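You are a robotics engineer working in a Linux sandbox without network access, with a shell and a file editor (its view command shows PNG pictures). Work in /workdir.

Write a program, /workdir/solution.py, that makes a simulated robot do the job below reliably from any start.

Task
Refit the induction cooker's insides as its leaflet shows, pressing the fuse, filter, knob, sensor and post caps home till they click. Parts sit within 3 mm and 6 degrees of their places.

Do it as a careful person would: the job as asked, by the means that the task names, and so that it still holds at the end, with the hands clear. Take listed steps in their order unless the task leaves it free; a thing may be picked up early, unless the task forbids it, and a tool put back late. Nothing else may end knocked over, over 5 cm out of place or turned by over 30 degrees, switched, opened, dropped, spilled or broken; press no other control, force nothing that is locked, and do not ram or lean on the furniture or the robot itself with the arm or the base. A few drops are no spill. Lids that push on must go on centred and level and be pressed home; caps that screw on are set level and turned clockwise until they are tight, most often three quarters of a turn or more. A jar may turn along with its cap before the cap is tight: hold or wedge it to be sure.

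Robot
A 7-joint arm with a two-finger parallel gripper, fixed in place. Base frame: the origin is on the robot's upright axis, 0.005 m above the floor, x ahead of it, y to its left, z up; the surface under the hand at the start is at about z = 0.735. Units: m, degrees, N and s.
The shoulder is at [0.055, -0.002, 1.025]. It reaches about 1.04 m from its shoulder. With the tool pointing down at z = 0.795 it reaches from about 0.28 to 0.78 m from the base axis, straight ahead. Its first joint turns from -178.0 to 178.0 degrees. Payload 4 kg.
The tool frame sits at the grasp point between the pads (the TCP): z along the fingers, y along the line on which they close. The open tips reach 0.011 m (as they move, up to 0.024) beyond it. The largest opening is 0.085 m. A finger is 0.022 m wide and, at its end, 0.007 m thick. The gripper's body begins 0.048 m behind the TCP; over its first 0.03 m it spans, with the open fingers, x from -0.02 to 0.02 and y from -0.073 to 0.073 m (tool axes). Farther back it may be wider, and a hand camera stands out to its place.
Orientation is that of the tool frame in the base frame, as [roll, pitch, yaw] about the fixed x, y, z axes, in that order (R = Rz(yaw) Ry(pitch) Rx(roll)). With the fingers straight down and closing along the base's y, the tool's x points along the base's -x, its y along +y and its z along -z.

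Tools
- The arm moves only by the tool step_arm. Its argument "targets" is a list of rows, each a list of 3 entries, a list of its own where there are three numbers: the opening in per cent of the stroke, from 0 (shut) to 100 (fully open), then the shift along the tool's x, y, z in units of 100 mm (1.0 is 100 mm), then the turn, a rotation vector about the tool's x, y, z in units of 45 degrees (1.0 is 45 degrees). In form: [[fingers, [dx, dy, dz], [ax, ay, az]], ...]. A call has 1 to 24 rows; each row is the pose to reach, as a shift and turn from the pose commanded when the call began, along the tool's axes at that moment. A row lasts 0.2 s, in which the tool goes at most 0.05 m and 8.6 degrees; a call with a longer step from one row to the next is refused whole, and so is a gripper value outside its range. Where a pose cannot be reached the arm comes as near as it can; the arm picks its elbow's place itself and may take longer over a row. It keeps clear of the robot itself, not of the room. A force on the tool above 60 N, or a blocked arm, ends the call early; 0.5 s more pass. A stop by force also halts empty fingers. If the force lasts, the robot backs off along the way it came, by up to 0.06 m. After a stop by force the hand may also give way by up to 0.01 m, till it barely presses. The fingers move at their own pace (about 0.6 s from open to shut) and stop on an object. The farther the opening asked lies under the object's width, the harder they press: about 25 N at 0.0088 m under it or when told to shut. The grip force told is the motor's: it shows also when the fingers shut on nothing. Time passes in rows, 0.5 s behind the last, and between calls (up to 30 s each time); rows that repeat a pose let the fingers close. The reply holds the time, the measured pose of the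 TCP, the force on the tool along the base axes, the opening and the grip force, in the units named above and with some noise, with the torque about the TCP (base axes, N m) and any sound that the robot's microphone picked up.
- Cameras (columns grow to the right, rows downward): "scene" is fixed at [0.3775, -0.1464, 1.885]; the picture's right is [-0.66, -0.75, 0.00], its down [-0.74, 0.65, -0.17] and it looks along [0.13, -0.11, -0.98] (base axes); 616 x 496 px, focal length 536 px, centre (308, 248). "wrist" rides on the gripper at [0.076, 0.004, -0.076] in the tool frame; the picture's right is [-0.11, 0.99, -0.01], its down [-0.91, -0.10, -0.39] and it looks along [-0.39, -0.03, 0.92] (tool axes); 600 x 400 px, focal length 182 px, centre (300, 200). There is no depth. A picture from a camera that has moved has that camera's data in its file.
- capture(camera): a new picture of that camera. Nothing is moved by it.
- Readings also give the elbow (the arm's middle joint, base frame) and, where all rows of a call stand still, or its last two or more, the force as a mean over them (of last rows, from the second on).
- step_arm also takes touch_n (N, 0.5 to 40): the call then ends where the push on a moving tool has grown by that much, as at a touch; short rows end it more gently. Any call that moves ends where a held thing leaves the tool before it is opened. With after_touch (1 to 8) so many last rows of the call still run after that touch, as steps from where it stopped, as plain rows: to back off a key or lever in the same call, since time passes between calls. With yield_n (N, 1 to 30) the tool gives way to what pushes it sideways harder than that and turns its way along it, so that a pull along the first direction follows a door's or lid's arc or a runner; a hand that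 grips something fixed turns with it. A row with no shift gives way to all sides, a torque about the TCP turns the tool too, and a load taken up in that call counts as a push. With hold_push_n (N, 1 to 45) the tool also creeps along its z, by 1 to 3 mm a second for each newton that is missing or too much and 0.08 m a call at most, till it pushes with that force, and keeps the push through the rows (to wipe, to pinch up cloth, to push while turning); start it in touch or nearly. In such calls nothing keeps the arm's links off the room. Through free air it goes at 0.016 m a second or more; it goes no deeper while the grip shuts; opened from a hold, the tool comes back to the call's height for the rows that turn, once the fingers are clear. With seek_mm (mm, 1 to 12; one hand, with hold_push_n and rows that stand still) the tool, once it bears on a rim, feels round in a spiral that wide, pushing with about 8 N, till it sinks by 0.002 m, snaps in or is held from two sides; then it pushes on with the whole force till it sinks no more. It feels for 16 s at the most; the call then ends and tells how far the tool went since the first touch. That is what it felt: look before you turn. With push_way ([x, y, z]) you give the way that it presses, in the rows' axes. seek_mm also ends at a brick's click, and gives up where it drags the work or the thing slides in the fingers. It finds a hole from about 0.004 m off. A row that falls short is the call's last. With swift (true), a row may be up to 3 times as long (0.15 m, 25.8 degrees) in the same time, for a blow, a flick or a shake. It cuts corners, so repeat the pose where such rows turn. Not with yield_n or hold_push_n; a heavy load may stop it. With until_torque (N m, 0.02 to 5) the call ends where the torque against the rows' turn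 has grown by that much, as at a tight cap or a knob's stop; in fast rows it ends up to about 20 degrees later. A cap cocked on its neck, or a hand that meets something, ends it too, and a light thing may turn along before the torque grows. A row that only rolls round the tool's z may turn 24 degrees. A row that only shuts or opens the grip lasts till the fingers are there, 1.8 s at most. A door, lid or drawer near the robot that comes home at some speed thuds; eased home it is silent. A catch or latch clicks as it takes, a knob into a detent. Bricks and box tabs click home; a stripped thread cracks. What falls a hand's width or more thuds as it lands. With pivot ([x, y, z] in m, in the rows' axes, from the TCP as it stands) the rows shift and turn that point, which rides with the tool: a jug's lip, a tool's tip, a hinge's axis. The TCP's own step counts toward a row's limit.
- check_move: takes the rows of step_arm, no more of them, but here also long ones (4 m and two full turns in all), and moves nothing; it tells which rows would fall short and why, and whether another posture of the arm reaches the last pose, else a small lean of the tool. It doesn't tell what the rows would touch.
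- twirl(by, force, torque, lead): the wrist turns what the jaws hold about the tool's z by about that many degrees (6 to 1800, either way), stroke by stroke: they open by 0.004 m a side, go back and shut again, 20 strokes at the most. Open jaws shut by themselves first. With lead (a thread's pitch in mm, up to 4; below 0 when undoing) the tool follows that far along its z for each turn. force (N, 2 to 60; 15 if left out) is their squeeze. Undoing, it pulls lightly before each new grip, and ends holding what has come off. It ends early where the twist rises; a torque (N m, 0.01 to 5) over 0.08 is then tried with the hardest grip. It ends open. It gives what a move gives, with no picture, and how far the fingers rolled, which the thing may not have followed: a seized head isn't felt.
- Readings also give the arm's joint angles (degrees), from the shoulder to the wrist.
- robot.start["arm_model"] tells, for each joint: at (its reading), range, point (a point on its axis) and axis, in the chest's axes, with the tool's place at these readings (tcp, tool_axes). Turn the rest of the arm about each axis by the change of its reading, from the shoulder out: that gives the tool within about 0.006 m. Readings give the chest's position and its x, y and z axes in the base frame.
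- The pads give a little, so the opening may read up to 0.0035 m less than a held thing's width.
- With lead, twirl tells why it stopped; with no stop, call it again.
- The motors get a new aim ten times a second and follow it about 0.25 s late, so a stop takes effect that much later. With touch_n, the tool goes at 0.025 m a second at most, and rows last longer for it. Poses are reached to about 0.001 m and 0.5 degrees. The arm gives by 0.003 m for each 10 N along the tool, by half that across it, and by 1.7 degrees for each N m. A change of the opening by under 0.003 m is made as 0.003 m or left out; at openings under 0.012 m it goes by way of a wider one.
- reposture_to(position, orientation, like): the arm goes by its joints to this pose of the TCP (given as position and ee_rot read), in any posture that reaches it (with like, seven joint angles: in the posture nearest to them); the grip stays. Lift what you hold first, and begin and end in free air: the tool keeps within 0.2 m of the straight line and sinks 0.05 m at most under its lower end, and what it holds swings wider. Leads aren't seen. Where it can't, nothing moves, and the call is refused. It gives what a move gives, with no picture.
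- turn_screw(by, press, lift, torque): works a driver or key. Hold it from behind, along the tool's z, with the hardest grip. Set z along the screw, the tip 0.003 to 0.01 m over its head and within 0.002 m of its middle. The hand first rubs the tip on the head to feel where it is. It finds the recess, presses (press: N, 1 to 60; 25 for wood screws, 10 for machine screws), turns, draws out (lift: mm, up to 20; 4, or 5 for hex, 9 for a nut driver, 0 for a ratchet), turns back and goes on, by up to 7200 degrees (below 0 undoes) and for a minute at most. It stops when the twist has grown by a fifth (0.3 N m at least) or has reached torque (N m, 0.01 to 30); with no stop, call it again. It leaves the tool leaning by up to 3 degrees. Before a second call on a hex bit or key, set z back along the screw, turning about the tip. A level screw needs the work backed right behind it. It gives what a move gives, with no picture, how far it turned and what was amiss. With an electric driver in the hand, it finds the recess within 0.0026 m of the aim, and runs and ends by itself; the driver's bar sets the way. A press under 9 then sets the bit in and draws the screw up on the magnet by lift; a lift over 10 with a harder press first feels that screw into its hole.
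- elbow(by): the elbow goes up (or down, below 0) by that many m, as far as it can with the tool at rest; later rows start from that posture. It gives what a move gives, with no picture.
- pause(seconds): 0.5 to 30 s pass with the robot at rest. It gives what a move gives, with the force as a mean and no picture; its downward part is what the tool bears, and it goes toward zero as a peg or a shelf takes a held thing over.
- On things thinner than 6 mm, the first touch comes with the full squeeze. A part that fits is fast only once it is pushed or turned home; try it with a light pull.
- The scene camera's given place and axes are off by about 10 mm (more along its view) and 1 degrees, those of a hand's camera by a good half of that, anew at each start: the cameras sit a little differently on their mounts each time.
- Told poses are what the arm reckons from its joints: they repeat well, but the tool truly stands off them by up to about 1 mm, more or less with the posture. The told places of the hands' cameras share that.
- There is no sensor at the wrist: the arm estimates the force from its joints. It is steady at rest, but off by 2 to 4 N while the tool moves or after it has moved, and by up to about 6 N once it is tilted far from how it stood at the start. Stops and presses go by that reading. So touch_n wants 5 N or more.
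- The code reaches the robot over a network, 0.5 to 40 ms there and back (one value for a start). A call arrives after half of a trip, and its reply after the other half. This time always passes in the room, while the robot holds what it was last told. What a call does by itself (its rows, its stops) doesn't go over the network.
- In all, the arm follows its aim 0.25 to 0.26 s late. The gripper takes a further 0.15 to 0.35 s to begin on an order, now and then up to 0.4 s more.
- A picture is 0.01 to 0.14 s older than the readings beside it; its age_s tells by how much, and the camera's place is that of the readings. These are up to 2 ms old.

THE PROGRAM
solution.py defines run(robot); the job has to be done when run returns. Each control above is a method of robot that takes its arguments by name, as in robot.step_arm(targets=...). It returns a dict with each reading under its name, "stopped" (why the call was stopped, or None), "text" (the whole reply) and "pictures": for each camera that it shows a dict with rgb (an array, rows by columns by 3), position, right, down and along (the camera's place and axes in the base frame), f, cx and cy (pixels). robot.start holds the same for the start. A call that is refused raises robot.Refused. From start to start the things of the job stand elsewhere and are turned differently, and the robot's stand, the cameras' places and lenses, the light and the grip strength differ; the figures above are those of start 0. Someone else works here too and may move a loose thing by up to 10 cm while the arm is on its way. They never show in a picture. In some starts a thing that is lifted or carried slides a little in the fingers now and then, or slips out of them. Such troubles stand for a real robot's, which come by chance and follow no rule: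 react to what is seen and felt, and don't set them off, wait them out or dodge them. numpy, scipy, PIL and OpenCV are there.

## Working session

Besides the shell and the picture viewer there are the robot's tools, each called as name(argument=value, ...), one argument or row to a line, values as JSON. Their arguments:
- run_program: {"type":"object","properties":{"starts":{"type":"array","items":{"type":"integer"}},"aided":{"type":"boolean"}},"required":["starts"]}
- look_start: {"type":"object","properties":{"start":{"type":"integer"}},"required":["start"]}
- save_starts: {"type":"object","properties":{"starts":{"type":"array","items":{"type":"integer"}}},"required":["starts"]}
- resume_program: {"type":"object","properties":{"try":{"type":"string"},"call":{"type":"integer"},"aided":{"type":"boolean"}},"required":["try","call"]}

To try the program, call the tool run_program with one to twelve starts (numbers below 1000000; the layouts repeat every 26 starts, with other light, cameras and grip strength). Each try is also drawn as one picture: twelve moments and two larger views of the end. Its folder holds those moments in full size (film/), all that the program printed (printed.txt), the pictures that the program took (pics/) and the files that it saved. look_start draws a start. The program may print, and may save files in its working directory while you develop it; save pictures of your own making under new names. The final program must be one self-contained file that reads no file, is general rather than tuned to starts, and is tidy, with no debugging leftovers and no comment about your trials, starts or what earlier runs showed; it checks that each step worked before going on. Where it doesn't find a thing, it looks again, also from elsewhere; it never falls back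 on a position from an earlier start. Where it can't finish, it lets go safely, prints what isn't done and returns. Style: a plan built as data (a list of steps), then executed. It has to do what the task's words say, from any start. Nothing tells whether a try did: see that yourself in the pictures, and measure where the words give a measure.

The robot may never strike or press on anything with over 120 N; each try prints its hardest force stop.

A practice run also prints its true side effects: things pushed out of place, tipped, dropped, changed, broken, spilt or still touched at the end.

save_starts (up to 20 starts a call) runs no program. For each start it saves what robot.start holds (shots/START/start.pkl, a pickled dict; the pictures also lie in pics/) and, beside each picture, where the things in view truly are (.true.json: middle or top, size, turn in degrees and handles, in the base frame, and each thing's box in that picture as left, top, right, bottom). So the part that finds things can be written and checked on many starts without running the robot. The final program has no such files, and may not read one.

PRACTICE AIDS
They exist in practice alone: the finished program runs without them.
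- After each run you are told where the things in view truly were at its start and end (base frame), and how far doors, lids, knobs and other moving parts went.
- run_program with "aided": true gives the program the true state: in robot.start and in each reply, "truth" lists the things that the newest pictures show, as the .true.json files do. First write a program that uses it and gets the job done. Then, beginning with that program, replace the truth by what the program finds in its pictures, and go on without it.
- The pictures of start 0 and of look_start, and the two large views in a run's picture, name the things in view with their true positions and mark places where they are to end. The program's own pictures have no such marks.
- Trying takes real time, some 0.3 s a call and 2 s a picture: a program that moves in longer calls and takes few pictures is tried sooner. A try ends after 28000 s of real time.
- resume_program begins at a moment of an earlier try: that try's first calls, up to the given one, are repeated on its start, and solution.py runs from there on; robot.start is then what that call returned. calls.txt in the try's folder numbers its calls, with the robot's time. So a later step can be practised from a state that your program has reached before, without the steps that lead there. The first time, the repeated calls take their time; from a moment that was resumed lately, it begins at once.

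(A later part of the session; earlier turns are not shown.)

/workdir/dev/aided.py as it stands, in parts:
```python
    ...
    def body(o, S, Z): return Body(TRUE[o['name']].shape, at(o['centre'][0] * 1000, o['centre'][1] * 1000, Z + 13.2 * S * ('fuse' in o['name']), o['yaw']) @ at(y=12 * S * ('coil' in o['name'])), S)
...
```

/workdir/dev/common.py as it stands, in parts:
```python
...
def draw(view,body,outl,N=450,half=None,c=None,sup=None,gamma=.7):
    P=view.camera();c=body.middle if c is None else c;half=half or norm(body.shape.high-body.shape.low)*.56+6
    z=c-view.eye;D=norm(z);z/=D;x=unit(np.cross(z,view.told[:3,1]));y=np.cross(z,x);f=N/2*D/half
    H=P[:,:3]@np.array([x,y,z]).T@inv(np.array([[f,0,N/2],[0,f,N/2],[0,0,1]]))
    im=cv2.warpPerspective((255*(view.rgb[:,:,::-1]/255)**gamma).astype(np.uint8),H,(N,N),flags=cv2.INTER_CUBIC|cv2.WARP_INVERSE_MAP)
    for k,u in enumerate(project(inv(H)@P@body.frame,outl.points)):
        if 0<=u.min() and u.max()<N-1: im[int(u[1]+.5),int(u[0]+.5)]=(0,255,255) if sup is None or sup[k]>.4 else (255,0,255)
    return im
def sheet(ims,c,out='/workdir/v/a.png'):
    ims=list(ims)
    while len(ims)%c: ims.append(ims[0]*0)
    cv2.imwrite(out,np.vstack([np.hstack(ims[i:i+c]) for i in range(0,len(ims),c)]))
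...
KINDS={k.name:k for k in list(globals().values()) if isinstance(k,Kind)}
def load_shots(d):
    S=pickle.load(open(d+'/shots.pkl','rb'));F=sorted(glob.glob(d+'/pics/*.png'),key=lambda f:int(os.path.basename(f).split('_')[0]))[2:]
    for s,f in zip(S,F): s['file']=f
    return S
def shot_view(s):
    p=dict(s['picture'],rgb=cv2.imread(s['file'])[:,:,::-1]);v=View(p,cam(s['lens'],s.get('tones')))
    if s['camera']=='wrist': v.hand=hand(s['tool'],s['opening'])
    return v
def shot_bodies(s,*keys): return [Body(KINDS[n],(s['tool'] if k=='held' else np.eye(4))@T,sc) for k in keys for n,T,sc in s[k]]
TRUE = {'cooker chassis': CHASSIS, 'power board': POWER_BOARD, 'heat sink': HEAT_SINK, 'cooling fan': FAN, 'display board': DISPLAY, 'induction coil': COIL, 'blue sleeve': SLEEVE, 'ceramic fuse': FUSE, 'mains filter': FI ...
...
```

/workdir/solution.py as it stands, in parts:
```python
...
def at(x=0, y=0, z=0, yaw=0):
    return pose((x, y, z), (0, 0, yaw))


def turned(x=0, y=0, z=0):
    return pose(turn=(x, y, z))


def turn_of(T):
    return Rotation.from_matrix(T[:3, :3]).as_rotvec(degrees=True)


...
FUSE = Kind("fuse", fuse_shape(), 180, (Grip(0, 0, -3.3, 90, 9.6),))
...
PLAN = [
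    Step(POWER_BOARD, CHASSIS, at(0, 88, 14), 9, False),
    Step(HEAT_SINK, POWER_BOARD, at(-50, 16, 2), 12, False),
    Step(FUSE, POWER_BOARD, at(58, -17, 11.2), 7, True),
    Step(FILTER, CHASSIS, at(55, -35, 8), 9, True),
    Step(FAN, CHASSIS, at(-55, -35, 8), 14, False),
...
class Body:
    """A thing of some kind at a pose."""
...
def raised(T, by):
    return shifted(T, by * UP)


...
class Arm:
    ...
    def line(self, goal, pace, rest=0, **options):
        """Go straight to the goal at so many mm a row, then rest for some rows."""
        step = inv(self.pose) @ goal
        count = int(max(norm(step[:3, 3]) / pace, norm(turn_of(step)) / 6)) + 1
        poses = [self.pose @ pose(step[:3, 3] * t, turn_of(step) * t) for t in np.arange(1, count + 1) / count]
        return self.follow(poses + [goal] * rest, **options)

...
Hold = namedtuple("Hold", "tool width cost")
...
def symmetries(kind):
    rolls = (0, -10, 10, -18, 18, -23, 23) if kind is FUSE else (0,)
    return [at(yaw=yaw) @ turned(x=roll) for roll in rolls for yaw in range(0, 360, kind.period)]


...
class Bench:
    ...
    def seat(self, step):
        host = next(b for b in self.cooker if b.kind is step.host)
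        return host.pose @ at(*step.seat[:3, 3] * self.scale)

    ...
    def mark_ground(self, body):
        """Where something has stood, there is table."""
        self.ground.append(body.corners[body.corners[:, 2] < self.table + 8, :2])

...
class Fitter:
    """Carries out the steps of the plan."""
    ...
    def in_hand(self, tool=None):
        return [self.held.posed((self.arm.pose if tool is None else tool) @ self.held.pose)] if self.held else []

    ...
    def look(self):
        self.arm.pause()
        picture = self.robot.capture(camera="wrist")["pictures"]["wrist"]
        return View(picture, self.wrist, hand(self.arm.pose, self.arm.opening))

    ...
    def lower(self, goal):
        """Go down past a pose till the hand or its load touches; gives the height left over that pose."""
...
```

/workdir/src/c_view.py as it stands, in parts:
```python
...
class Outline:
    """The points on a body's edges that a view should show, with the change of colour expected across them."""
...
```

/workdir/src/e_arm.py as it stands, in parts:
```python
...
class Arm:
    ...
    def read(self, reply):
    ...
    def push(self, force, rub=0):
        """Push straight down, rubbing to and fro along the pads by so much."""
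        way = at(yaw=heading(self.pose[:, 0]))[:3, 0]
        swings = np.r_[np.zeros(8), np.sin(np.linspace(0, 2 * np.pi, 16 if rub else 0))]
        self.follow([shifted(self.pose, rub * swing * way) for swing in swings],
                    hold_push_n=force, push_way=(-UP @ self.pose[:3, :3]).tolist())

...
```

run_program(
  starts=[2,11,23,12],
  aided=true,
)

```text
start 2: the program ran to its end; ended at 1924 s after 1176 calls; force stops 0; side effects: none; picture: runs/013_start2/film.png
truly, at the start (base frame, m): cooker chassis middle [0.409, -0.522, 0.779], turned -149.0 degrees; power board middle [0.681, -0.389, 0.763], turned -146.0 degrees; heat sink middle [0.541, -0.353, 0.762], turned -136.0 degrees; cooling fan middle [0.661, -0.154, 0.759], turned 110.0 degrees; display board middle [0.547, -0.211, 0.759], turned -153.0 degrees; induction coil middle [0.284, -0.743, 0.759], turned 127.0 degrees; blue sleeve middle [0.097, -0.59, 0.763], turned -160.0 degrees; blue sleeve middle [0.618, -0.302, 0.763], turned 84.0 degrees; blue sleeve middle [0.118, -0.643, 0.763], turned 155.0 degrees; ceramic fuse middle [0.772, -0.458, 0.762], turned -102.0 degrees; mains filter middle [0.177, -0.5, 0.761], turned -76.0 degrees; red dial knob middle [0.189, -0.622, 0.757], turned 174.0 degrees; heat sensor middle [0.368, -0.318, 0.759], turned 7.0 degrees; green post cap middle [0.207, -0.564, 0.757], turned -4.0 degrees; green post cap middle [0.02, -0.637, 0.757], turned 137.0 degrees; green post cap middle [0.678, -0.249, 0.757], turned -94.0 degrees
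truly, at the end (base frame, m): cooker chassis middle [0.407, -0.518, 0.779], turned -150.0 degrees; power board middle [0.449, -0.591, 0.777], turned -150.0 degrees; heat sink middle [0.498, -0.581, 0.778], turned -150.0 degrees; cooling fan middle [0.661, -0.154, 0.759], turned 110.0 degrees; display board middle [0.547, -0.211, 0.759], turned -153.0 degrees; induction coil middle [0.284, -0.743, 0.759], turned 127.0 degrees; blue sleeve middle [0.097, -0.59, 0.763], turned -160.0 degrees; blue sleeve middle [0.618, -0.302, 0.763], turned 84.0 degrees; blue sleeve middle [0.118, -0.643, 0.763], turned 155.0 degrees; ceramic fuse middle [0.52, -0.33, 0.755], turned -30.0 degrees; mains filter middle [0.177, -0.5, 0.761], turned -76.0 degrees; red dial knob middle [0.189, -0.622, 0.757], turned 174.0 degrees; heat sensor middle [0.368, -0.318, 0.759], turned 7.0 degrees; green post cap middle [0.207, -0.564, 0.757], turned -4.0 degrees; green post cap middle [0.02, -0.637, 0.757], turned 137.0 degrees; green post cap middle [0.678, -0.249, 0.757], turned -94.0 degrees
Once more, as the fuse does not go into its seat.
Once more, as the fuse does not go into its seat.
Once more, as the fuse does not go into its seat.
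Once more, as the fuse does not go into its seat.
Once more, as the fuse does not go into its seat.
Once more, as the fuse does not go into its seat.
Once more, as the fuse does not go into its seat.
Once more, as the fuse does not go into its seat.
Once more, as the fuse does not go into its seat.
Once more, as the fuse does not go into its seat.
Once more, as the fuse does not go into its seat.
Stopped, as the fuse does not go into its seat. Not done: fuse, filter, fan, display board, knob, sleeve, sleeve, sleeve, coil, heat sensor, post cap, post cap, post cap.

start 11: the program ran to its end; ended at 794 s after 581 calls; force stops 0; side effects: none; picture: runs/013_start11/film.png
truly, at the start (base frame, m): cooker chassis middle [0.404, -0.424, 0.759], turned -128.0 degrees; power board middle [0.84, -0.427, 0.744], turned 116.0 degrees; heat sink middle [0.602, -0.212, 0.743], turned -119.0 degrees; cooling fan middle [0.656, -0.076, 0.74], turned 5.0 degrees; display board middle [0.449, -0.16, 0.74], turned -141.0 degrees; induction coil middle [0.291, -0.643, 0.74], turned -145.0 degrees; blue sleeve middle [0.237, -0.344, 0.744], turned -100.0 degrees; blue sleeve middle [0.362, -0.219, 0.744], turned 146.0 degrees; blue sleeve middle [0.021, -0.722, 0.744], turned 44.0 degrees; ceramic fuse middle [0.665, -0.294, 0.743], turned 106.0 degrees; mains filter middle [0.591, -0.346, 0.742], turned -140.0 degrees; red dial knob middle [0.667, -0.411, 0.738], turned 0.0 degrees; heat sensor middle [0.088, -0.625, 0.74], turned 2.0 degrees; green post cap middle [0.029, -0.559, 0.738], turned 33.0 degrees; green post cap middle [0.152, -0.407, 0.738], turned -169.0 degrees; green post cap middle [0.11, -0.518, 0.738], turned 45.0 degrees
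truly, at the end (base frame, m): cooker chassis middle [0.404, -0.424, 0.759], turned -128.0 degrees; power board middle [0.47, -0.475, 0.757], turned -127.0 degrees; heat sink middle [0.51, -0.446, 0.759], turned 53.0 degrees; cooling fan middle [0.41, -0.362, 0.747], turned -38.0 degrees; display board middle [0.316, -0.356, 0.753], turned -128.0 degrees; induction coil middle [0.401, -0.422, 0.783], turned -128.0 degrees; blue sleeve middle [0.378, -0.51, 0.761], turned -89.0 degrees; blue sleeve middle [0.344, -0.377, 0.761], turned 86.0 degrees; ceramic fuse middle [0.425, -0.51, 0.755], turned 53.0 degrees; mains filter middle [0.346, -0.445, 0.75], turned 53.0 degrees; red dial knob middle [0.29, -0.39, 0.761], turned -127.0 degrees; heat sensor middle [0.411, -0.43, 0.793], turned 30.0 degrees; green post cap middle [0.344, -0.377, 0.787], turned 67.0 degrees; green post cap middle [0.48, -0.377, 0.787], turned -48.0 degrees; green post cap middle [0.378, -0.509, 0.787], turned 17.0 degrees
All parts are fitted.

start 23: the program ran to its end; ended at 1014 s after 733 calls; force stops 0; side effects: none; picture: runs/013_start23/film.png
truly, at the start (base frame, m): cooker chassis middle [0.525, -0.475, 0.78], turned -139.0 degrees; power board middle [0.81, -0.369, 0.763], turned -138.0 degrees; heat sink middle [0.657, -0.316, 0.762], turned -124.0 degrees; cooling fan middle [0.714, -0.081, 0.758], turned 136.0 degrees; display board middle [0.62, -0.167, 0.758], turned -133.0 degrees; induction coil middle [0.362, -0.697, 0.758], turned 24.0 degrees; blue sleeve middle [0.167, -0.66, 0.763], turned 122.0 degrees; blue sleeve middle [0.333, -0.41, 0.763], turned 124.0 degrees; blue sleeve middle [0.256, -0.631, 0.763], turned -156.0 degrees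; ceramic fuse middle [0.692, -0.199, 0.762], turned 128.0 degrees; mains filter middle [0.767, -0.193, 0.761], turned -95.0 degrees; red dial knob middle [0.502, -0.197, 0.756], turned -13.0 degrees; heat sensor middle [0.242, -0.492, 0.758], turned 131.0 degrees; green post cap middle [0.298, -0.457, 0.756], turned 142.0 degrees; green post cap middle [0.174, -0.611, 0.756], turned -36.0 degrees; green post cap middle [0.261, -0.547, 0.756], turned -113.0 degrees
truly, at the end (base frame, m): cooker chassis middle [0.525, -0.476, 0.78], turned -139.0 degrees; power board middle [0.587, -0.547, 0.778], turned -139.0 degrees; heat sink middle [0.64, -0.525, 0.779], turned -139.0 degrees; cooling fan middle [0.545, -0.408, 0.766], turned 41.0 degrees; display board middle [0.443, -0.38, 0.773], turned -139.0 degrees; induction coil middle [0.523, -0.473, 0.807], turned -139.0 degrees; blue sleeve middle [0.468, -0.41, 0.783], turned 123.0 degrees; blue sleeve middle [0.477, -0.565, 0.783], turned -143.0 degrees; ceramic fuse middle [0.529, -0.575, 0.776], turned 41.0 degrees; mains filter middle [0.455, -0.486, 0.77], turned -139.0 degrees; red dial knob middle [0.406, -0.412, 0.781], turned 55.0 degrees; heat sensor middle [0.532, -0.484, 0.818], turned 154.0 degrees; green post cap middle [0.62, -0.44, 0.812], turned -116.0 degrees; green post cap middle [0.468, -0.409, 0.812], turned -2.0 degrees; green post cap middle [0.477, -0.565, 0.812], turned -138.0 degrees
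Once more, as the filter does not lie as it was seen.
Once more, as the post cap did not click.
All parts are fitted.

start 12: the program ran to its end; ended at 862 s after 631 calls; force stops 0; side effects: none; picture: runs/013_start12/film.png
truly, at the start (base frame, m): cooker chassis middle [0.441, -0.421, 0.763], turned -124.0 degrees; power board middle [0.762, -0.303, 0.746], turned -146.0 degrees; heat sink middle [0.659, -0.25, 0.744], turned 46.0 degrees; cooling fan middle [0.711, -0.098, 0.741], turned 127.0 degrees; display board middle [0.453, -0.128, 0.741], turned -141.0 degrees; induction coil middle [0.26, -0.778, 0.741], turned -166.0 degrees; blue sleeve middle [0.514, -0.626, 0.746], turned -26.0 degrees; blue sleeve middle [0.228, -0.542, 0.746], turned -71.0 degrees; blue sleeve middle [0.209, -0.574, 0.746], turned -106.0 degrees; ceramic fuse middle [0.562, -0.227, 0.745], turned -143.0 degrees; mains filter middle [0.126, -0.685, 0.744], turned 138.0 degrees; red dial knob middle [0.491, -0.259, 0.739], turned 31.0 degrees; heat sensor middle [0.067, -0.651, 0.741], turned -99.0 degrees; green post cap middle [0.128, -0.606, 0.739], turned -130.0 degrees; green post cap middle [0.245, -0.36, 0.739], turned -127.0 degrees; green post cap middle [0.549, -0.126, 0.739], turned 47.0 degrees
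truly, at the end (base frame, m): cooker chassis middle [0.441, -0.421, 0.763], turned -125.0 degrees; power board middle [0.519, -0.475, 0.761], turned -124.0 degrees; heat sink middle [0.563, -0.44, 0.762], turned -124.0 degrees; cooling fan middle [0.444, -0.351, 0.749], turned 146.0 degrees; display board middle [0.338, -0.349, 0.756], turned -125.0 degrees; induction coil middle [0.439, -0.42, 0.79], turned -125.0 degrees; blue sleeve middle [0.417, -0.519, 0.765], turned -52.0 degrees; blue sleeve middle [0.37, -0.372, 0.765], turned -75.0 degrees; ceramic fuse middle [0.469, -0.517, 0.758], turned 56.0 degrees; mains filter middle [0.377, -0.448, 0.753], turned 55.0 degrees; red dial knob middle [0.311, -0.389, 0.764], turned -129.0 degrees; heat sensor middle [0.451, -0.428, 0.801], turned -56.0 degrees; green post cap middle [0.37, -0.372, 0.794], turned -95.0 degrees; green post cap middle [0.524, -0.363, 0.794], turned -39.0 degrees; green post cap middle [0.417, -0.519, 0.794], turned -32.0 degrees
Once more, as the coil does not sit in its place.
All parts are fitted.
```

```bash
cd /workdir && export OMP_NUM_THREADS=1 && sed -n '/===== fuse/,$p' runs/013_start2/log.txt | grep -v "cooker\|>>\|track" | head -42 | cut -c1-130 | tr -s ' '; echo; sed -n '/===== coil/,/===== heat/p' runs/013_start12/log.txt | grep -v "cooker\|track" | cut -c1-130 | tr -s ' '; echo;  grep -B32 "not click" runs/013_start23/log.txt | grep -v "cooker\|track" | cut -c1-130 | tr -s ' '
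```

```text
[91 25] ===== fuse
[96 25] inspect [0.72 0.46] [-0.57 0.5 -4.03] [0. 0. 1.]
[96 26] hold 161.832 (np.float64(9.248491009424802), 30) [-32.54 837.56 784.44 -73.33 -22.35 -26.34]
[106 26] width 9.100 9.248
[114 26] held -0.789 2.336 0.625 0.599 9.100 (array([-1.06, -0.02, 0.15]), 10)
[117 26] held 0.395 1.046 0.608 0.599 9.100 (array([-0.84, -0.52, 0.83]), 10)
[121 26] lowered [-0.12 -0.74 5.01] -0.400
[122 26] rubbed [ 0.18 -1.04 4.91] [-1.5 4. 10.2]
[126 26] held -0.119 3.142 0.583 0.599 9.100 (array([-0.56, -0.35, 0.3 ]), 11)
[130 26] lowered [ 0.24 -0.32 5.51] 0.700
[131 26] rubbed [ 0.54 -0.72 5.21] [-0.9 3.2 10.6]
[135 26] held -0.217 2.267 0.585 0.599 9.100 (array([-0.86, -0.91, 0.5 ]), 12)
[139 26] lowered [-0.32 -0.66 5.27] 0.600
[140 26] rubbed [-1. -1.67 5.07] [ 0.9 5. 10.1]
[144 26] held 0.014 1.513 0.596 0.599 9.100 (array([-0.51, -0.07, 0.31]), 12)
[148 27] lowered [ 0.03 -0.01 5.55] 0.200
[149 27] rubbed [1.21 0.2 5.45] [1.9 3.9 9.2]
[153 27] held -0.013 1.479 0.582 0.599 9.100 (array([-0.74, -0.05, 0.25]), 12)
[157 27] lowered [0.06 0.02 5.7 ] 1.700
[158 27] rubbed [ 0.67 -0.89 5.4 ] [-0.1 5. 9.5]
[162 27] held 0.211 0.741 0.606 0.599 9.100 (array([-0.47, -0.69, 0.09]), 12)
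[166 27] lowered [ 0.08 -0.8 5.1 ] 1.300
[167 27] rubbed [-0.34 0.11 4.9 ] [ 2.1 1.7 10.3]
[169 27] TROUBLE the fuse does not go into its seat
[174 30] hold 126.144 (np.float64(9.248491009424802), 36) [-60.48 691.04 796.66 -92.36 -35.86 -9.24]
[174 30] aside [-35.72 560.44 777.86 5.72 3.01 -30.12] [0. 0. 1.]
[180 30] lowered [ 0.06 -0.34 0.74] -1.300
[186 30] inspect [0.82 0.59] [ 0.77 -0.08 -0. ] [-0. 0. 1.]
[186 32] hold 84.934 (np.float64(9.248491009424802), 30) [-35.69 560.82 777.52 7.05 3.68 -29.77]
[196 32] width 9.100 9.248
[204 32] held -1.145 1.119 0.605 0.415 9.100 (array([-0.55, 0.08, -0.46]), 19)
[207 32] held 0.332 0.669 0.588 0.415 9.100 (array([-0.38, 0.08, 0.24]), 19)
[211 32] lowered [-0.17 -0.51 4.57] 1.300
[212 32] rubbed [ 0.03 -0.81 4.47] [-0.7 2.9 9.3]
[216 32] held -0.243 0.050 0.609 0.415 9.100 (array([-0.07, -0.16, -0.2 ]), 20)
[220 32] lowered [ 0.6 -0.28 4.44] 0.000
[221 32] rubbed [ 0.9 -0.88 4.54] [-0.8 3. 9.5]
[225 32] held -0.046 0.157 0.577 0.415 9.100 (array([ 0.02, -0.47, 0.02]), 19)
[229 33] lowered [ 0.19 -0.43 4.75] 1.000
[230 33] rubbed [-1. -0.93 4.35] [3.6 4.4 9.5]
[234 33] held -0.446 0.166 0.589 0.415 9.100 (array([-0.29, 0.08, -0.49]), 20)
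[238 33] lowered [ 0.05 -0.35 4.99] 1.400

[386 40] ===== coil
[391 40] inspect [0.85 0.51] [ 0.78 -0.86 0.01] [-0. 0. 1.]
[391 40] hold 108.880 (np.float64(34.28439633062548), 48) [-75.84 806.18 765.3 14.94 12.37 -46.38]
[401 41] width 33.600 34.284
[409 41] held 0.426 1.416 0.482 0.548 33.600 (array([-0.16, -0.05, -0.7 ]), 0)
[412 41] held 0.344 0.217 0.461 0.548 33.600 (array([-0.49, -0.72, -0.68]), 0)
[415 41] >> step_arm {'touch_n': 8} stopped in row 19: {}
[416 41] lowered [-0.13 -0.37 0. ] 1.200
[420 41] seated [ 0.64 -0.69 -3.79] [ 1.13 -0.5 0.03] 6.257 0.526
[420 41] TROUBLE the coil does not sit in its place
[424 42] inspect [0.92 0.55] [ 0.19 -0.57 -0.62] [ 0.01 -0.02 1. ]
[424 42] hold 13.178 (np.float64(34.28439633062548), 0) [-47.62 578.51 813.14 28.13 -0.7 1.22]
[434 42] width 33.600 34.284
[441 42] held -0.555 0.056 0.446 0.440 33.600 (array([-0.03, -0.08, -0.81]), 1)
[444 43] held 0.437 0.080 0.429 0.440 33.600 (array([-0.28, 0.04, -0.22]), 1)
[448 43] lowered [ 0.33 -0.1 -0.41] 6.900
[453 43] seated [ 0.48 -0.1 -0.83] [0.09 0.06 0.09] 1.188 0.483
[453 43] ===== heat sensor

[504 46] >> step_arm {'touch_n': 8} None {'heard': 'snap'}
[505 46] lowered [ 0.27 -0.16 0.45] 5.900
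[510 46] seated [ 0.18 -0.16 0.5 ] [-0.03 -0. -0. ] 0.559 0.629
[510 46] ===== post cap
[514 46] inspect [0.83 0.52] [-0.31 -3.41 -0. ] [ 0. -0. 1.]
[514 48] hold 30.380 (np.float64(17.863796249007294), 6) [-62.77 513.51 777.16 29.77 2.98 -5.21]
[524 48] width 18.100 17.864
[531 48] held -0.158 1.686 0.443 0.362 18.100 (array([-0.77, -0.95, -0.11]), 1)
[534 48] held -1.181 0.120 0.405 0.362 18.100 (array([-0.14, -1.02, 0.76]), 0)
[538 48] lowered [ 0.71 -0.63 2.55] 6.600
[540 48] rubbed [ 0.81 -0.63 2.55] [-1. 0.5 10.4]
[545 49] seated [-0.16 -0.16 0.69] [ 0.35 -0.27 0. ] 0.813 0.546
[545 49] pressing 20.121
[552 49] lowered [-0.08 -0.44 0.76] 7.400
[554 49] pressed 24 [ 1.12 -0.94 0.16] [-4.5 4.2 23. ]
[555 49] pressed 34 [ 1.12 -1.24 -0.04] [-9.2 7.2 34. ]
[556 49] pressed 44 [ 1.52 -1.44 -0.24] [-12.6 10. 44.4]
[562 49] lowered [-0.28 0.36 0.66] 5.000
[565 49] pressed 24 [ 0.32 -0.14 0.16] [-6.2 4.9 23.6]
[566 49] pressed 34 [ 0.92 -0.54 -0.04] [-9.7 7.8 33.9]
[567 49] pressed 44 [ 1.12 -0.84 -0.34] [-12.3 10.1 44. ]
[573 49] lowered [ 0.12 -0.24 0.76] 5.500
[576 49] pressed 24 [ 0.72 -0.54 0.26] [-5.9 4.7 23.8]
[577 49] pressed 34 [ 1.32 -0.94 -0.14] [-9.4 7.1 34.1]
[578 49] pressed 44 [ 1.22 -1.04 -0.34] [-13.1 10.1 43.7]
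[580 49] TROUBLE the post cap did not click
```

```bash
cd /workdir && export OMP_NUM_THREADS=1 && grep -A28 "not click" runs/013_start23/log.txt | grep -v "cooker\|track" | cut -c1-130 | tr -s ' ' | head -14; cat > dev/ov.py <<'E'
exec(open('/workdir/dev/common.py').read())
# ov.py run half target call...   (target: held or kind name; overlays all bodies)
S={s['call']:s for s in load_shots(sys.argv[1])};ims=[]
for c in map(int,sys.argv[4:]):
    s=S[min(S,key=lambda k:abs(k-c))];v=shot_view(s);B=shot_bodies(s,'held','loose','cooker','fixtures')
    t=B[0] if sys.argv[3]=='held' else min((b for b in B if b.kind.name==sys.argv[3]),key=lambda b:norm(b.middle-s['tool'][:3,3]))
    im0=draw(v,t,Outline(t,v,B,1e5),half=float(sys.argv[2]));im=im0.copy()
    for b in B+[v.hand]*bool(v.hand):
        d=draw(v,b,Outline(b,v,[x for x in B if x is not b]),half=float(sys.argv[2]),c=t.middle);m=(d!=im0).any(2);im[m]=(255,0,255) if b is t else (0,255,255)
    ims+=[im0,im];print([(o['name'],o['centre'],o['yaw'],o['tilt']) for o in s['truth'] or [] if TRUE.get(o['name']) is t.kind],t.middle)
sheet(ims,4)
E
python3 dev/ov.py runs/013_start2 45 held 207 216
```

```text
[580 49] TROUBLE the post cap did not click
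[586 49] inspect [0.84 0.79] [ 0.86 -1.25 4.09] [ 0. -0. 1.]
[586 51] hold 35.327 (np.float64(17.863796249007294), 12) [-38.12 710.79 837.01 -41.13 -7.82 -8.86]
[596 51] width 18.100 17.864
[603 51] held -0.065 0.532 0.500 0.395 18.100 (array([ 1.88, -0.88, -0.91]), 2)
[606 51] held -0.296 0.104 0.467 0.395 18.100 (array([ 1.59, -1.87, -0.94]), 2)
[610 52] lowered [-0.41 -0.1 -0.62] 5.000
[615 52] seated [ 0.01 -0.13 0.58] [-0.05 -0.25 -0. ] 0.641 0.418
[615 52] pressing 20.197
[620 52] lowered [ 0.57 -0.7 0.49] 5.600
[622 52] pressed 24 [ 1.77 -1.4 -0.21] [-4.1 5.2 23.6]
[623 52] pressed 34 [ 1.77 -1.4 -0.41] [-7.9 7.9 34. ]
[624 52] pressed 44 [ 2.67 -1.9 -0.61] [-10.3 10. 43.7]
[630 52] lowered [0.17 0.1 0.49] 5.700
[('ceramic fuse', [0.396, -0.608, 0.787], -149.0, 19)] [ 395.82 -608.11  787.4 ]
[('ceramic fuse', [0.395, -0.608, 0.786], -149.0, 20)] [ 394.79 -607.97  785.84]
```

View /workdir/v/a.png

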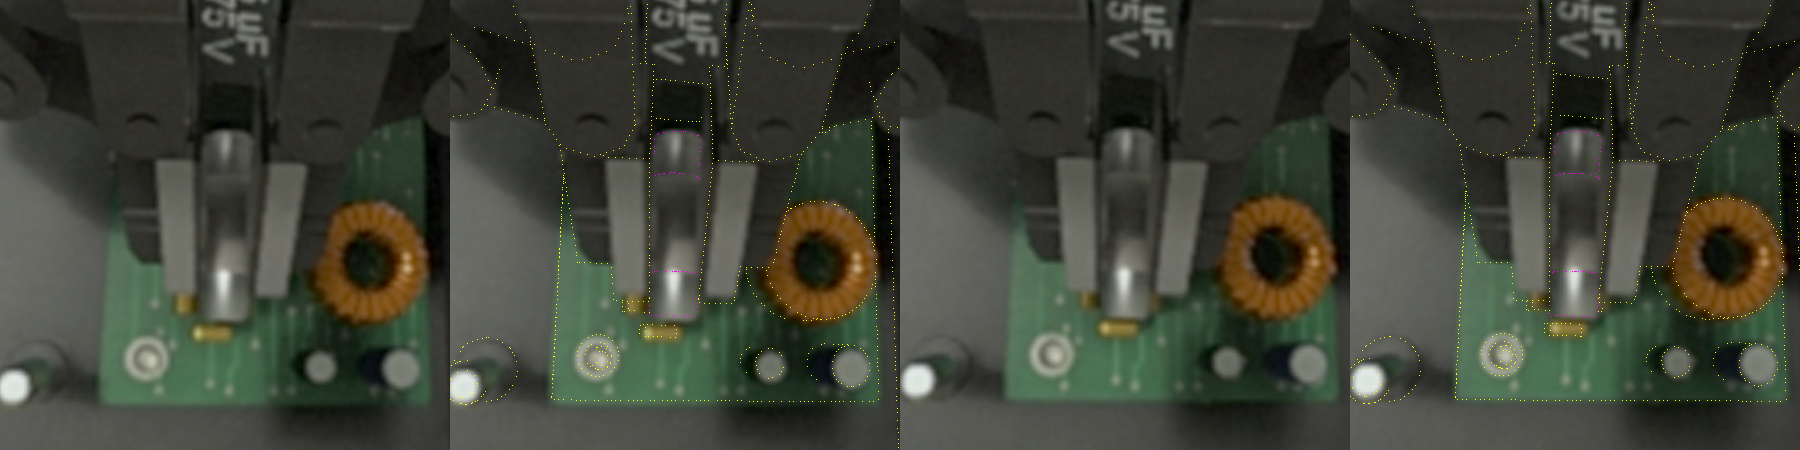

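```bash
cd /workdir && export OMP_NUM_THREADS=1 && sed -n 204,210p runs/013_start2/calls.txt | cut -c1-60; grep -A60 "not click" runs/013_start23/log.txt | grep -v "cooker\|track" | cut -c1-130 | tr -s ' ' | sed -n 15,22p; cat > dev/mk.py <<'E'
exec(open('/workdir/dev/common.py').read())
# mk.py run call body.py : a solution that restores the fitter's state of that shot and runs test(F, b, arm)
s=[s for s in load_shots(sys.argv[1]) if s['call']<=int(sys.argv[2])];sc=[x for x in s if x['camera']=='scene'][-1];w=[x for x in s if x['camera']=='wrist'][-1];a=load_shots(sys.argv[1]);sc=[x for x in a if x['camera']=='scene'][-1]
first=next(x for x in a if x['loose'])
blob=pickle.dumps((s[-1],sc,w,first))
open('solution.py','w').write(''.join(open(f).read() for f in sorted(glob.glob('src/*.py'))+['dev/hooks.py',sys.argv[3]])+'''
def _run(robot):
    s, sc, w, first = pickle.loads(%r); F = Fitter(robot); b = F.bench
    for c, x in ((F.scene, sc), (F.wrist, w)): c.lens[:], c.tones[:] = x['lens'], x['tones']
    b.cooker, b.loose, b.fixtures, held = ([Body(KINDS[n], T, k) for n, T, k in s[key]] for key in ('cooker', 'loose', 'fixtures', 'held'))
    b.table, b.scale = s['table'], b.cooker[0].scale
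    for n, T, k in first['loose'] + first['cooker'] + first['fixtures']: b.mark_ground(Body(KINDS[n], T, k))
    if held: F.held = held[0]; F.hold = Hold(inv(F.held.pose), F.arm.opening, 0); F.arm.asked = 0
    F.step = PLAN[min(len(b.cooker) - 1, 14)]
    test(F, b, F.arm)
'''%blob)
E
cat > dev/x1.py <<'E'
def test(F, b, arm):
    step = F.step; part = F.in_hand()[0]
    turn = min(symmetries(FUSE), key=lambda T: norm(turn_of(inv(b.seat(step) @ T) @ part.pose)))
    for roll, pts in ((0, [(0, y) for y in (-3, -2, -1, 0, 1, 2, 3)] + [(x, 0) for x in (-3, -1.5, 1.5, 3)]), (10, [(0, 0)]), (-10, [(0, 0)]), (-19, [(0, 0)]), (19, [(0, 0)])):
        for x, y in pts:
            goal = b.seat(step) @ at(x, y) @ turn @ turned(x=roll) @ inv(F.held.pose)
            arm.line(raised(goal, 10), 3); h = F.lower(goal); F.look()
            print(roll, x, y, '%.1f' % h, (inv(b.seat(step)) @ F.in_hand()[0].pose)[:2, 3], [(o['centre'], o['yaw'], o['tilt']) for o in SHOTS[-1]['truth'] if o['name'] == 'ceramic fuse'], arm.clicks)
            arm.line(raised(goal, 10), 3)
    print([(o['centre'], o['yaw'], o['tilt']) for o in SHOTS[-1]['truth'] if o['name'] == 'power board'], b.cooker[1].middle, b.seat(step)[:3, 3])
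E
python3 dev/mk.py runs/013_start2 207 dev/x1.py
```

```text
204 327.6 s capture
205 330.0 s step_arm
206 331.0 s pause
207 331.0 s capture
208 332.0 s step_arm
209 333.1 s pause
210 335.6 s step_arm
[633 52] pressed 24 [ 0.67 -0.5 0.09] [-2.9 2.3 23.3]
[634 52] >> step_arm {'hold_push_n': 34} None {'heard': 'snap'}
[634 52] pressed 34 [ 0.97 -0.7 -1.11] [-6.7 6.1 34.4]
[638 53] seated [-0.06 -0.02 0.07] [ 0.4 -0.49 0. ] 0.228 0.490
[638 53] ===== post cap
[643 53] inspect [0.85 0.62] [-0.01 -3.87 -0. ] [-0. -0. 1.]
[643 54] hold 27.732 (np.float64(17.863796249007294), 6) [-69.97 580.77 777.16 0.97 0.1 -6. ]
[653 54] width 18.100 17.864
```

resume_program(
  try="013_start2",
  call=206,
  aided=true,
)

```text
start 2: the program ran to its end; ended at 447 s after 105 calls; force stops 0; side effects: wc fuse is still touched; picture: runs/014_start2/film.png
truly, at the start (base frame, m): cooker chassis middle [0.409, -0.522, 0.779], turned -149.0 degrees; power board middle [0.681, -0.389, 0.763], turned -146.0 degrees; heat sink middle [0.541, -0.353, 0.762], turned -136.0 degrees; cooling fan middle [0.661, -0.154, 0.759], turned 110.0 degrees; display board middle [0.547, -0.211, 0.759], turned -153.0 degrees; induction coil middle [0.284, -0.743, 0.759], turned 127.0 degrees; blue sleeve middle [0.097, -0.59, 0.763], turned -160.0 degrees; blue sleeve middle [0.618, -0.302, 0.763], turned 84.0 degrees; blue sleeve middle [0.118, -0.643, 0.763], turned 155.0 degrees; ceramic fuse middle [0.772, -0.458, 0.762], turned -102.0 degrees; mains filter middle [0.177, -0.5, 0.761], turned -76.0 degrees; red dial knob middle [0.189, -0.622, 0.757], turned 174.0 degrees; heat sensor middle [0.368, -0.318, 0.759], turned 7.0 degrees; green post cap middle [0.207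, -0.564, 0.757], turned -4.0 degrees; green post cap middle [0.02, -0.637, 0.757], turned 137.0 degrees; green post cap middle [0.678, -0.249, 0.757], turned -94.0 degrees
truly, at the end (base frame, m): cooker chassis middle [0.409, -0.521, 0.779], turned -149.0 degrees; power board middle [0.451, -0.594, 0.777], turned -149.0 degrees; heat sink middle [0.5, -0.583, 0.778], turned -150.0 degrees; cooling fan middle [0.661, -0.154, 0.759], turned 110.0 degrees; display board middle [0.547, -0.211, 0.759], turned -153.0 degrees; induction coil middle [0.284, -0.743, 0.759], turned 127.0 degrees; blue sleeve middle [0.097, -0.59, 0.763], turned -160.0 degrees; blue sleeve middle [0.618, -0.302, 0.763], turned 84.0 degrees; blue sleeve middle [0.118, -0.643, 0.763], turned 155.0 degrees; ceramic fuse middle [0.393, -0.605, 0.78], turned -150.0 degrees; mains filter middle [0.177, -0.5, 0.761], turned -76.0 degrees; red dial knob middle [0.189, -0.622, 0.757], turned 174.0 degrees; heat sensor middle [0.368, -0.318, 0.759], turned 7.0 degrees; green post cap middle [0.207, -0.564, 0.757], turned -4.0 degrees; green post cap middle [0.02, -0.637, 0.757], turned 137.0 degrees; green post cap middle [0.678, -0.249, 0.757], turned -94.0 degrees
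0 0 -3 4.3 [ 0.04 -1.31] [([0.395, -0.607, 0.779], -150.0, 21)] 0
0 0 -2 4.3 [-0.24 -1.41] [([0.396, -0.607, 0.779], -150.0, 21)] 0
0 0 -1 4.1 [ 0.15 -0.58] [([0.396, -0.608, 0.779], -150.0, 21)] 0
0 0 0 4.4 [ 0.1  -0.13] [([0.396, -0.608, 0.779], -150.0, 21)] 0
0 0 1 4.3 [0.61 0.61] [([0.396, -0.609, 0.779], -150.0, 20)] 0
0 0 2 3.9 [-0.02  2.15] [([0.397, -0.61, 0.779], -149.0, 16)] 0
0 0 3 4.5 [0.65 2.11] [([0.397, -0.61, 0.779], -149.0, 16)] 0
0 -3 0 3.4 [-3.37 -0.01] [([0.399, -0.607, 0.779], -149.0, 18)] 0
0 -1.5 0 3.8 [-1.76  0.71] [([0.398, -0.608, 0.779], -149.0, 17)] 0
0 1.5 0 3.8 [1.17 0.79] [([0.395, -0.609, 0.779], -149.0, 18)] 0
0 3 0 4.6 [3.84 0.7 ] [([0.393, -0.611, 0.779], -149.0, 18)] 0
10 0 0 4.0 [0.08 0.48] [([0.396, -0.609, 0.779], -149.0, 28)] 0
-10 0 0 3.9 [-0.48  0.55] [([0.397, -0.608, 0.779], -149.0, 8)] 0
-19 0 0 4.0 [-0.09  0.59] [([0.396, -0.609, 0.779], -149.0, 1)] 0
19 0 0 5.9 [ 0.5  -2.83] [([0.394, -0.606, 0.781], -149.0, 34)] 0
[([0.451, -0.594, 0.777], -149.0, 0)] [ 452.   -594.32  776.32] [ 395.5  -608.4   773.79]
```

```bash
cd /workdir && for r in 013_start11 013_start23 013_start12 010_start3 010_start6; do echo $r; sed -n '/===== fuse/,/===== filter/p' runs/$r/log.txt | grep "lowered\|rubbed\|seated\|pressed\|heard\|down\|hold " | cut -c1-120 | tr -s ' '; done; cat > dev/x1.py <<'E'
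def test(F, b, arm):
    step = F.step; part = F.in_hand()[0]
    turn = min(symmetries(FUSE), key=lambda T: norm(turn_of(inv(b.seat(step) @ T) @ part.pose)))
    goal = b.seat(step) @ turn @ inv(F.held.pose)
    def say(t):
        F.look(); print(t, (inv(b.seat(step)) @ F.in_hand()[0].pose)[:3, 3], arm.force, [(o['centre'], o['yaw'], o['tilt'], o['foot_top_z']) for o in SHOTS[-1]['truth'] if o['name'] == 'ceramic fuse'], arm.clicks)
    arm.line(raised(goal, 10), 3); h = F.lower(goal); say(0)
    for f in (10, 15, 20, 26, 34, 44):
        arm.push(f); say(f)
        if arm.clicks: break
E
python3 dev/mk.py runs/013_start2 207 dev/x1.py
```

```text
013_start11
[99 33] hold 91.198 (np.float64(9.075935386386751), 30) [-25.48 668.89 767.07 -48.61 -22.51 -19.84]
[123 33] lowered [ 0.81 -0.15 4.49] 0.200
[124 33] >> step_arm {'hold_push_n': 10} None {'heard': 'snap'}
[124 33] rubbed [ 0.11 -1.05 0.29] [-3.7 3.5 10. ]
[129 33] seated [ 0.58 -0.86 -0.01] [-0.03 0.01 -0.07] 1.061 0.813
013_start23
[98 28] hold 93.563 (np.float64(10.330870119907832), 0) [-17.61 663.33 783.65 -34.85 -0. -0. ]
[124 28] lowered [ 0.14 -0.07 4.4 ] 0.100
[125 28] rubbed [ 0.64 -1.17 3.8 ] [-1.3 1.4 9.8]
[133 28] lowered [-0.02 -0.64 2.98] -0.900
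[134 28] >> step_arm {'hold_push_n': 10} None {'heard': 'snap'}
[134 28] rubbed [ 0.38 -1.34 1.08] [0.3 0.3 9.8]
[139 28] seated [ 0.5 -0.93 1.19] [ 0.64 -0.76 0.01] 1.879 0.623
013_start12
[98 29] hold 70.819 (np.float64(10.285318899187645), 36) [-25.12 547.52 767.85 62.76 32.01 -16.48]
[123 29] lowered [-0.43 -0.54 4.07] 0.700
[124 29] >> step_arm {'hold_push_n': 10} None {'heard': 'snap'}
[124 29] rubbed [-0.03 -1.04 0.57] [-3.5 -0.7 9.5]
[129 29] seated [ 0.34 -1.04 -0.3 ] [-0.13 0.06 0.03] 1.155 0.737
010_start3
[86 4] hold 100.449 48 9.221 [-27.57 482.93 778.7 -9.43 -7.86 -47.35]
[111 5] >> step_arm {'touch_n': 8} stopped in row 11: {'heard': 'snap'}
[112 5] down [ 0.19 -0.22 2.87] [ 0.9 0. -0.7] None
[115 5] pressed 15 [ 0.09 -0.52 0.37] [-1.5 3.1 15.1] None
[116 5] pressed 25 [ 0.49 -0.32 -0.13] [-4.1 6.2 24.8] None
[117 5] pressed 35 [ 0.09 -0.82 -5.13] [-6.9 9.6 35.5] None
[118 5] pressed 44 [ 0.09 -0.82 -5.33] [-8.2 10.4 44.1] None
010_start6
[84 4] hold 78.949 24 9.946 [-16.98 673.71 767.89 -14.02 -5.81 -23.29]
[111 5] down [ 0.64 -0.13 3.33] [ 1.4 0.2 -0.2] None
[114 5] >> step_arm {'hold_push_n': 15} None {'heard': 'snap'}
[114 5] pressed 15 [ 1.14 -1.13 0.13] [-0.8 4.8 15.5] None
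```

resume_program(
  try="013_start2",
  call=206,
  aided=true,
)

```text
start 2: the program ran to its end; ended at 350 s after 18 calls; force stops 0; side effects: wc fuse is still touched; picture: runs/015_start2/film.png
truly, at the start (base frame, m): cooker chassis middle [0.409, -0.522, 0.779], turned -149.0 degrees; power board middle [0.681, -0.389, 0.763], turned -146.0 degrees; heat sink middle [0.541, -0.353, 0.762], turned -136.0 degrees; cooling fan middle [0.661, -0.154, 0.759], turned 110.0 degrees; display board middle [0.547, -0.211, 0.759], turned -153.0 degrees; induction coil middle [0.284, -0.743, 0.759], turned 127.0 degrees; blue sleeve middle [0.097, -0.59, 0.763], turned -160.0 degrees; blue sleeve middle [0.618, -0.302, 0.763], turned 84.0 degrees; blue sleeve middle [0.118, -0.643, 0.763], turned 155.0 degrees; ceramic fuse middle [0.772, -0.458, 0.762], turned -102.0 degrees; mains filter middle [0.177, -0.5, 0.761], turned -76.0 degrees; red dial knob middle [0.189, -0.622, 0.757], turned 174.0 degrees; heat sensor middle [0.368, -0.318, 0.759], turned 7.0 degrees; green post cap middle [0.207, -0.564, 0.757], turned -4.0 degrees; green post cap middle [0.02, -0.637, 0.757], turned 137.0 degrees; green post cap middle [0.678, -0.249, 0.757], turned -94.0 degrees
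truly, at the end (base frame, m): cooker chassis middle [0.409, -0.521, 0.779], turned -149.0 degrees; power board middle [0.452, -0.595, 0.777], turned -149.0 degrees; cooling fan middle [0.661, -0.154, 0.759], turned 110.0 degrees; display board middle [0.547, -0.211, 0.759], turned -153.0 degrees; induction coil middle [0.284, -0.743, 0.759], turned 127.0 degrees; blue sleeve middle [0.097, -0.59, 0.763], turned -160.0 degrees; blue sleeve middle [0.618, -0.302, 0.763], turned 84.0 degrees; blue sleeve middle [0.118, -0.643, 0.763], turned 155.0 degrees; ceramic fuse middle [0.397, -0.61, 0.775], turned -149.0 degrees; mains filter middle [0.177, -0.5, 0.761], turned -76.0 degrees; red dial knob middle [0.189, -0.622, 0.757], turned 174.0 degrees; heat sensor middle [0.368, -0.318, 0.759], turned 7.0 degrees; green post cap middle [0.207, -0.564, 0.757], turned -4.0 degrees; green post cap middle [0.02, -0.637, 0.757], turned 137.0 degrees; green post cap middle [0.678, -0.249, 0.757], turned -94.0 degrees; cooker leaflet middle [0.677, -0.715, 0.884], turned -139.0 degrees
0 [0.07 0.41 4.59] [1.5 1.8 4. ] [([0.396, -0.609, 0.779], -149.0, 19, [0.773, 0.785])] 0
10 [0.08 0.61 4.62] [0.5 3.8 9.8] [([0.396, -0.609, 0.779], -149.0, 19, [0.773, 0.785])] 0
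15 [0.12 1.25 3.74] [-2.2  5.2 14.5] [([0.397, -0.61, 0.777], -149.0, 19, [0.772, 0.783])] 0
20 [0.16 1.32 3.63] [-1.9  6.7 19.7] [([0.397, -0.61, 0.777], -149.0, 19, [0.771, 0.783])] 0
26 [ 0.24  1.73 -0.83] [-2.4  7.9 25.1] [([0.397, -0.61, 0.775], -149.0, 19, [0.769, 0.78])] 1
```

```bash
cd /workdir && export OMP_NUM_THREADS=1 && cat > dev/res.py <<'E'
exec(open('/workdir/dev/common.py').read())
import re
R={}
for d in sys.argv[1:]:
    L=open(d+'/log.txt').read();yaw=float(re.findall(r'calibration \[.*?\] \[.*?\] \[\s*\S+\s+\S+\s+(\S+?)\s*\]',L)[-1])
    for i,blk in enumerate(L.split('=====')[1:]):
        m=re.findall(r'seated \[(.*?)\].* (\S+)\n',blk);l=re.findall(r'lowered \[(.*?)\]',blk)
        if m: R.setdefault((i,blk.split('\n')[0]),[]).append(np.r_[np.array(m[-1][0].split(),float)@at(yaw=yaw)[:3,:3],float(m[-1][1]),float(l[0].split()[2])])
for k,v in sorted(R.items()): v=np.array(v);print('%-16s'%k[1],len(v),'median',np.median(v,0),'sd',v.std(0),'minsup %.2f'%v[:,3].min())
E
python3 dev/res.py runs/013_start*; grep -h -B1 -A1 "heard" runs/013_start{11,12,23}/log.txt | grep "heard" | cut -d']' -f2 | sort | uniq -c
```

```text
 power board     4 median [0.08 0.17 0.42 0.46 0.28] sd [0.16 0.2  0.15 0.04 0.43] minsup 0.39
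 heat sink       4 median [-0.33 -0.04  0.73  0.76  0.58] sd [0.21 0.45 0.23 0.11 0.38] minsup 0.65
 fuse            3 median [ 0.33  0.98 -0.01  0.74  4.4 ] sd [0.19 0.07 0.64 0.08 0.18] minsup 0.62
 filter          3 median [ 0.1   0.03 -0.22  0.74  1.33] sd [0.12 0.05 0.17 0.1  0.52] minsup 0.54
 fan             3 median [-0.21  0.31  0.36  0.68 -0.18] sd [0.33 0.57 0.08 0.01 0.3 ] minsup 0.66
 display board   3 median [0.07 0.03 0.65 0.56 0.43] sd [0.16 0.27 0.09 0.04 0.02] minsup 0.49
 knob            3 median [-0.66 -0.02  0.12  0.81  1.52] sd [0.25 0.45 0.36 0.06 0.21] minsup 0.69
 sleeve          3 median [ 0.   -0.03 -0.21  0.59  0.09] sd [0.32 0.27 0.06 0.06 0.54] minsup 0.48
 sleeve          3 median [-0.06  0.11 -0.22  0.53 -0.3 ] sd [0.22 0.23 0.16 0.04 0.21] minsup 0.50
 sleeve          3 median [-0.07  0.16  0.17  0.53 -0.11] sd [0.43 0.11 0.21 0.04 0.06] minsup 0.46
 coil            3 median [-0.1   0.45 -0.83  0.48 -0.05] sd [0.16 0.59 0.61 0.03 0.31] minsup 0.41
 heat sensor     3 median [-0.03  0.24  0.5   0.65  0.45] sd [0.07 0.22 0.18 0.07 0.61] minsup 0.63
 post cap        3 median [ 0.03 -0.02 -0.51  0.56  0.88] sd [0.07 0.29 0.3  0.05 0.79] minsup 0.49
 post cap        3 median [ 0.12 -0.21 -0.07  0.44  1.42] sd [0.09 0.25 0.13 0.02 0.07] minsup 0.42
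 post cap        3 median [-0.28 -0.7   0.12  0.57  1.41] sd [0.17 0.19 0.39 0.08 0.23] minsup 0.54
      3     >> step_arm {'hold_push_n': 10} None {'heard': 'snap'}
      3     >> step_arm {'hold_push_n': 24} None {'heard': 'snap'}
     10     >> step_arm {'hold_push_n': 34} None {'heard': 'snap'}
      1     >> step_arm {'hold_push_n': 44} None {'heard': 'snap'}
      1     >> step_arm {'touch_n': 8} None {'heard': 'snap'}
      1     >> step_arm {'touch_n': 8} stopped in row 11:  {'heard': 'snap'}
      2     >> step_arm {'touch_n': 8} stopped in row 13:  {'heard': 'snap'}
```

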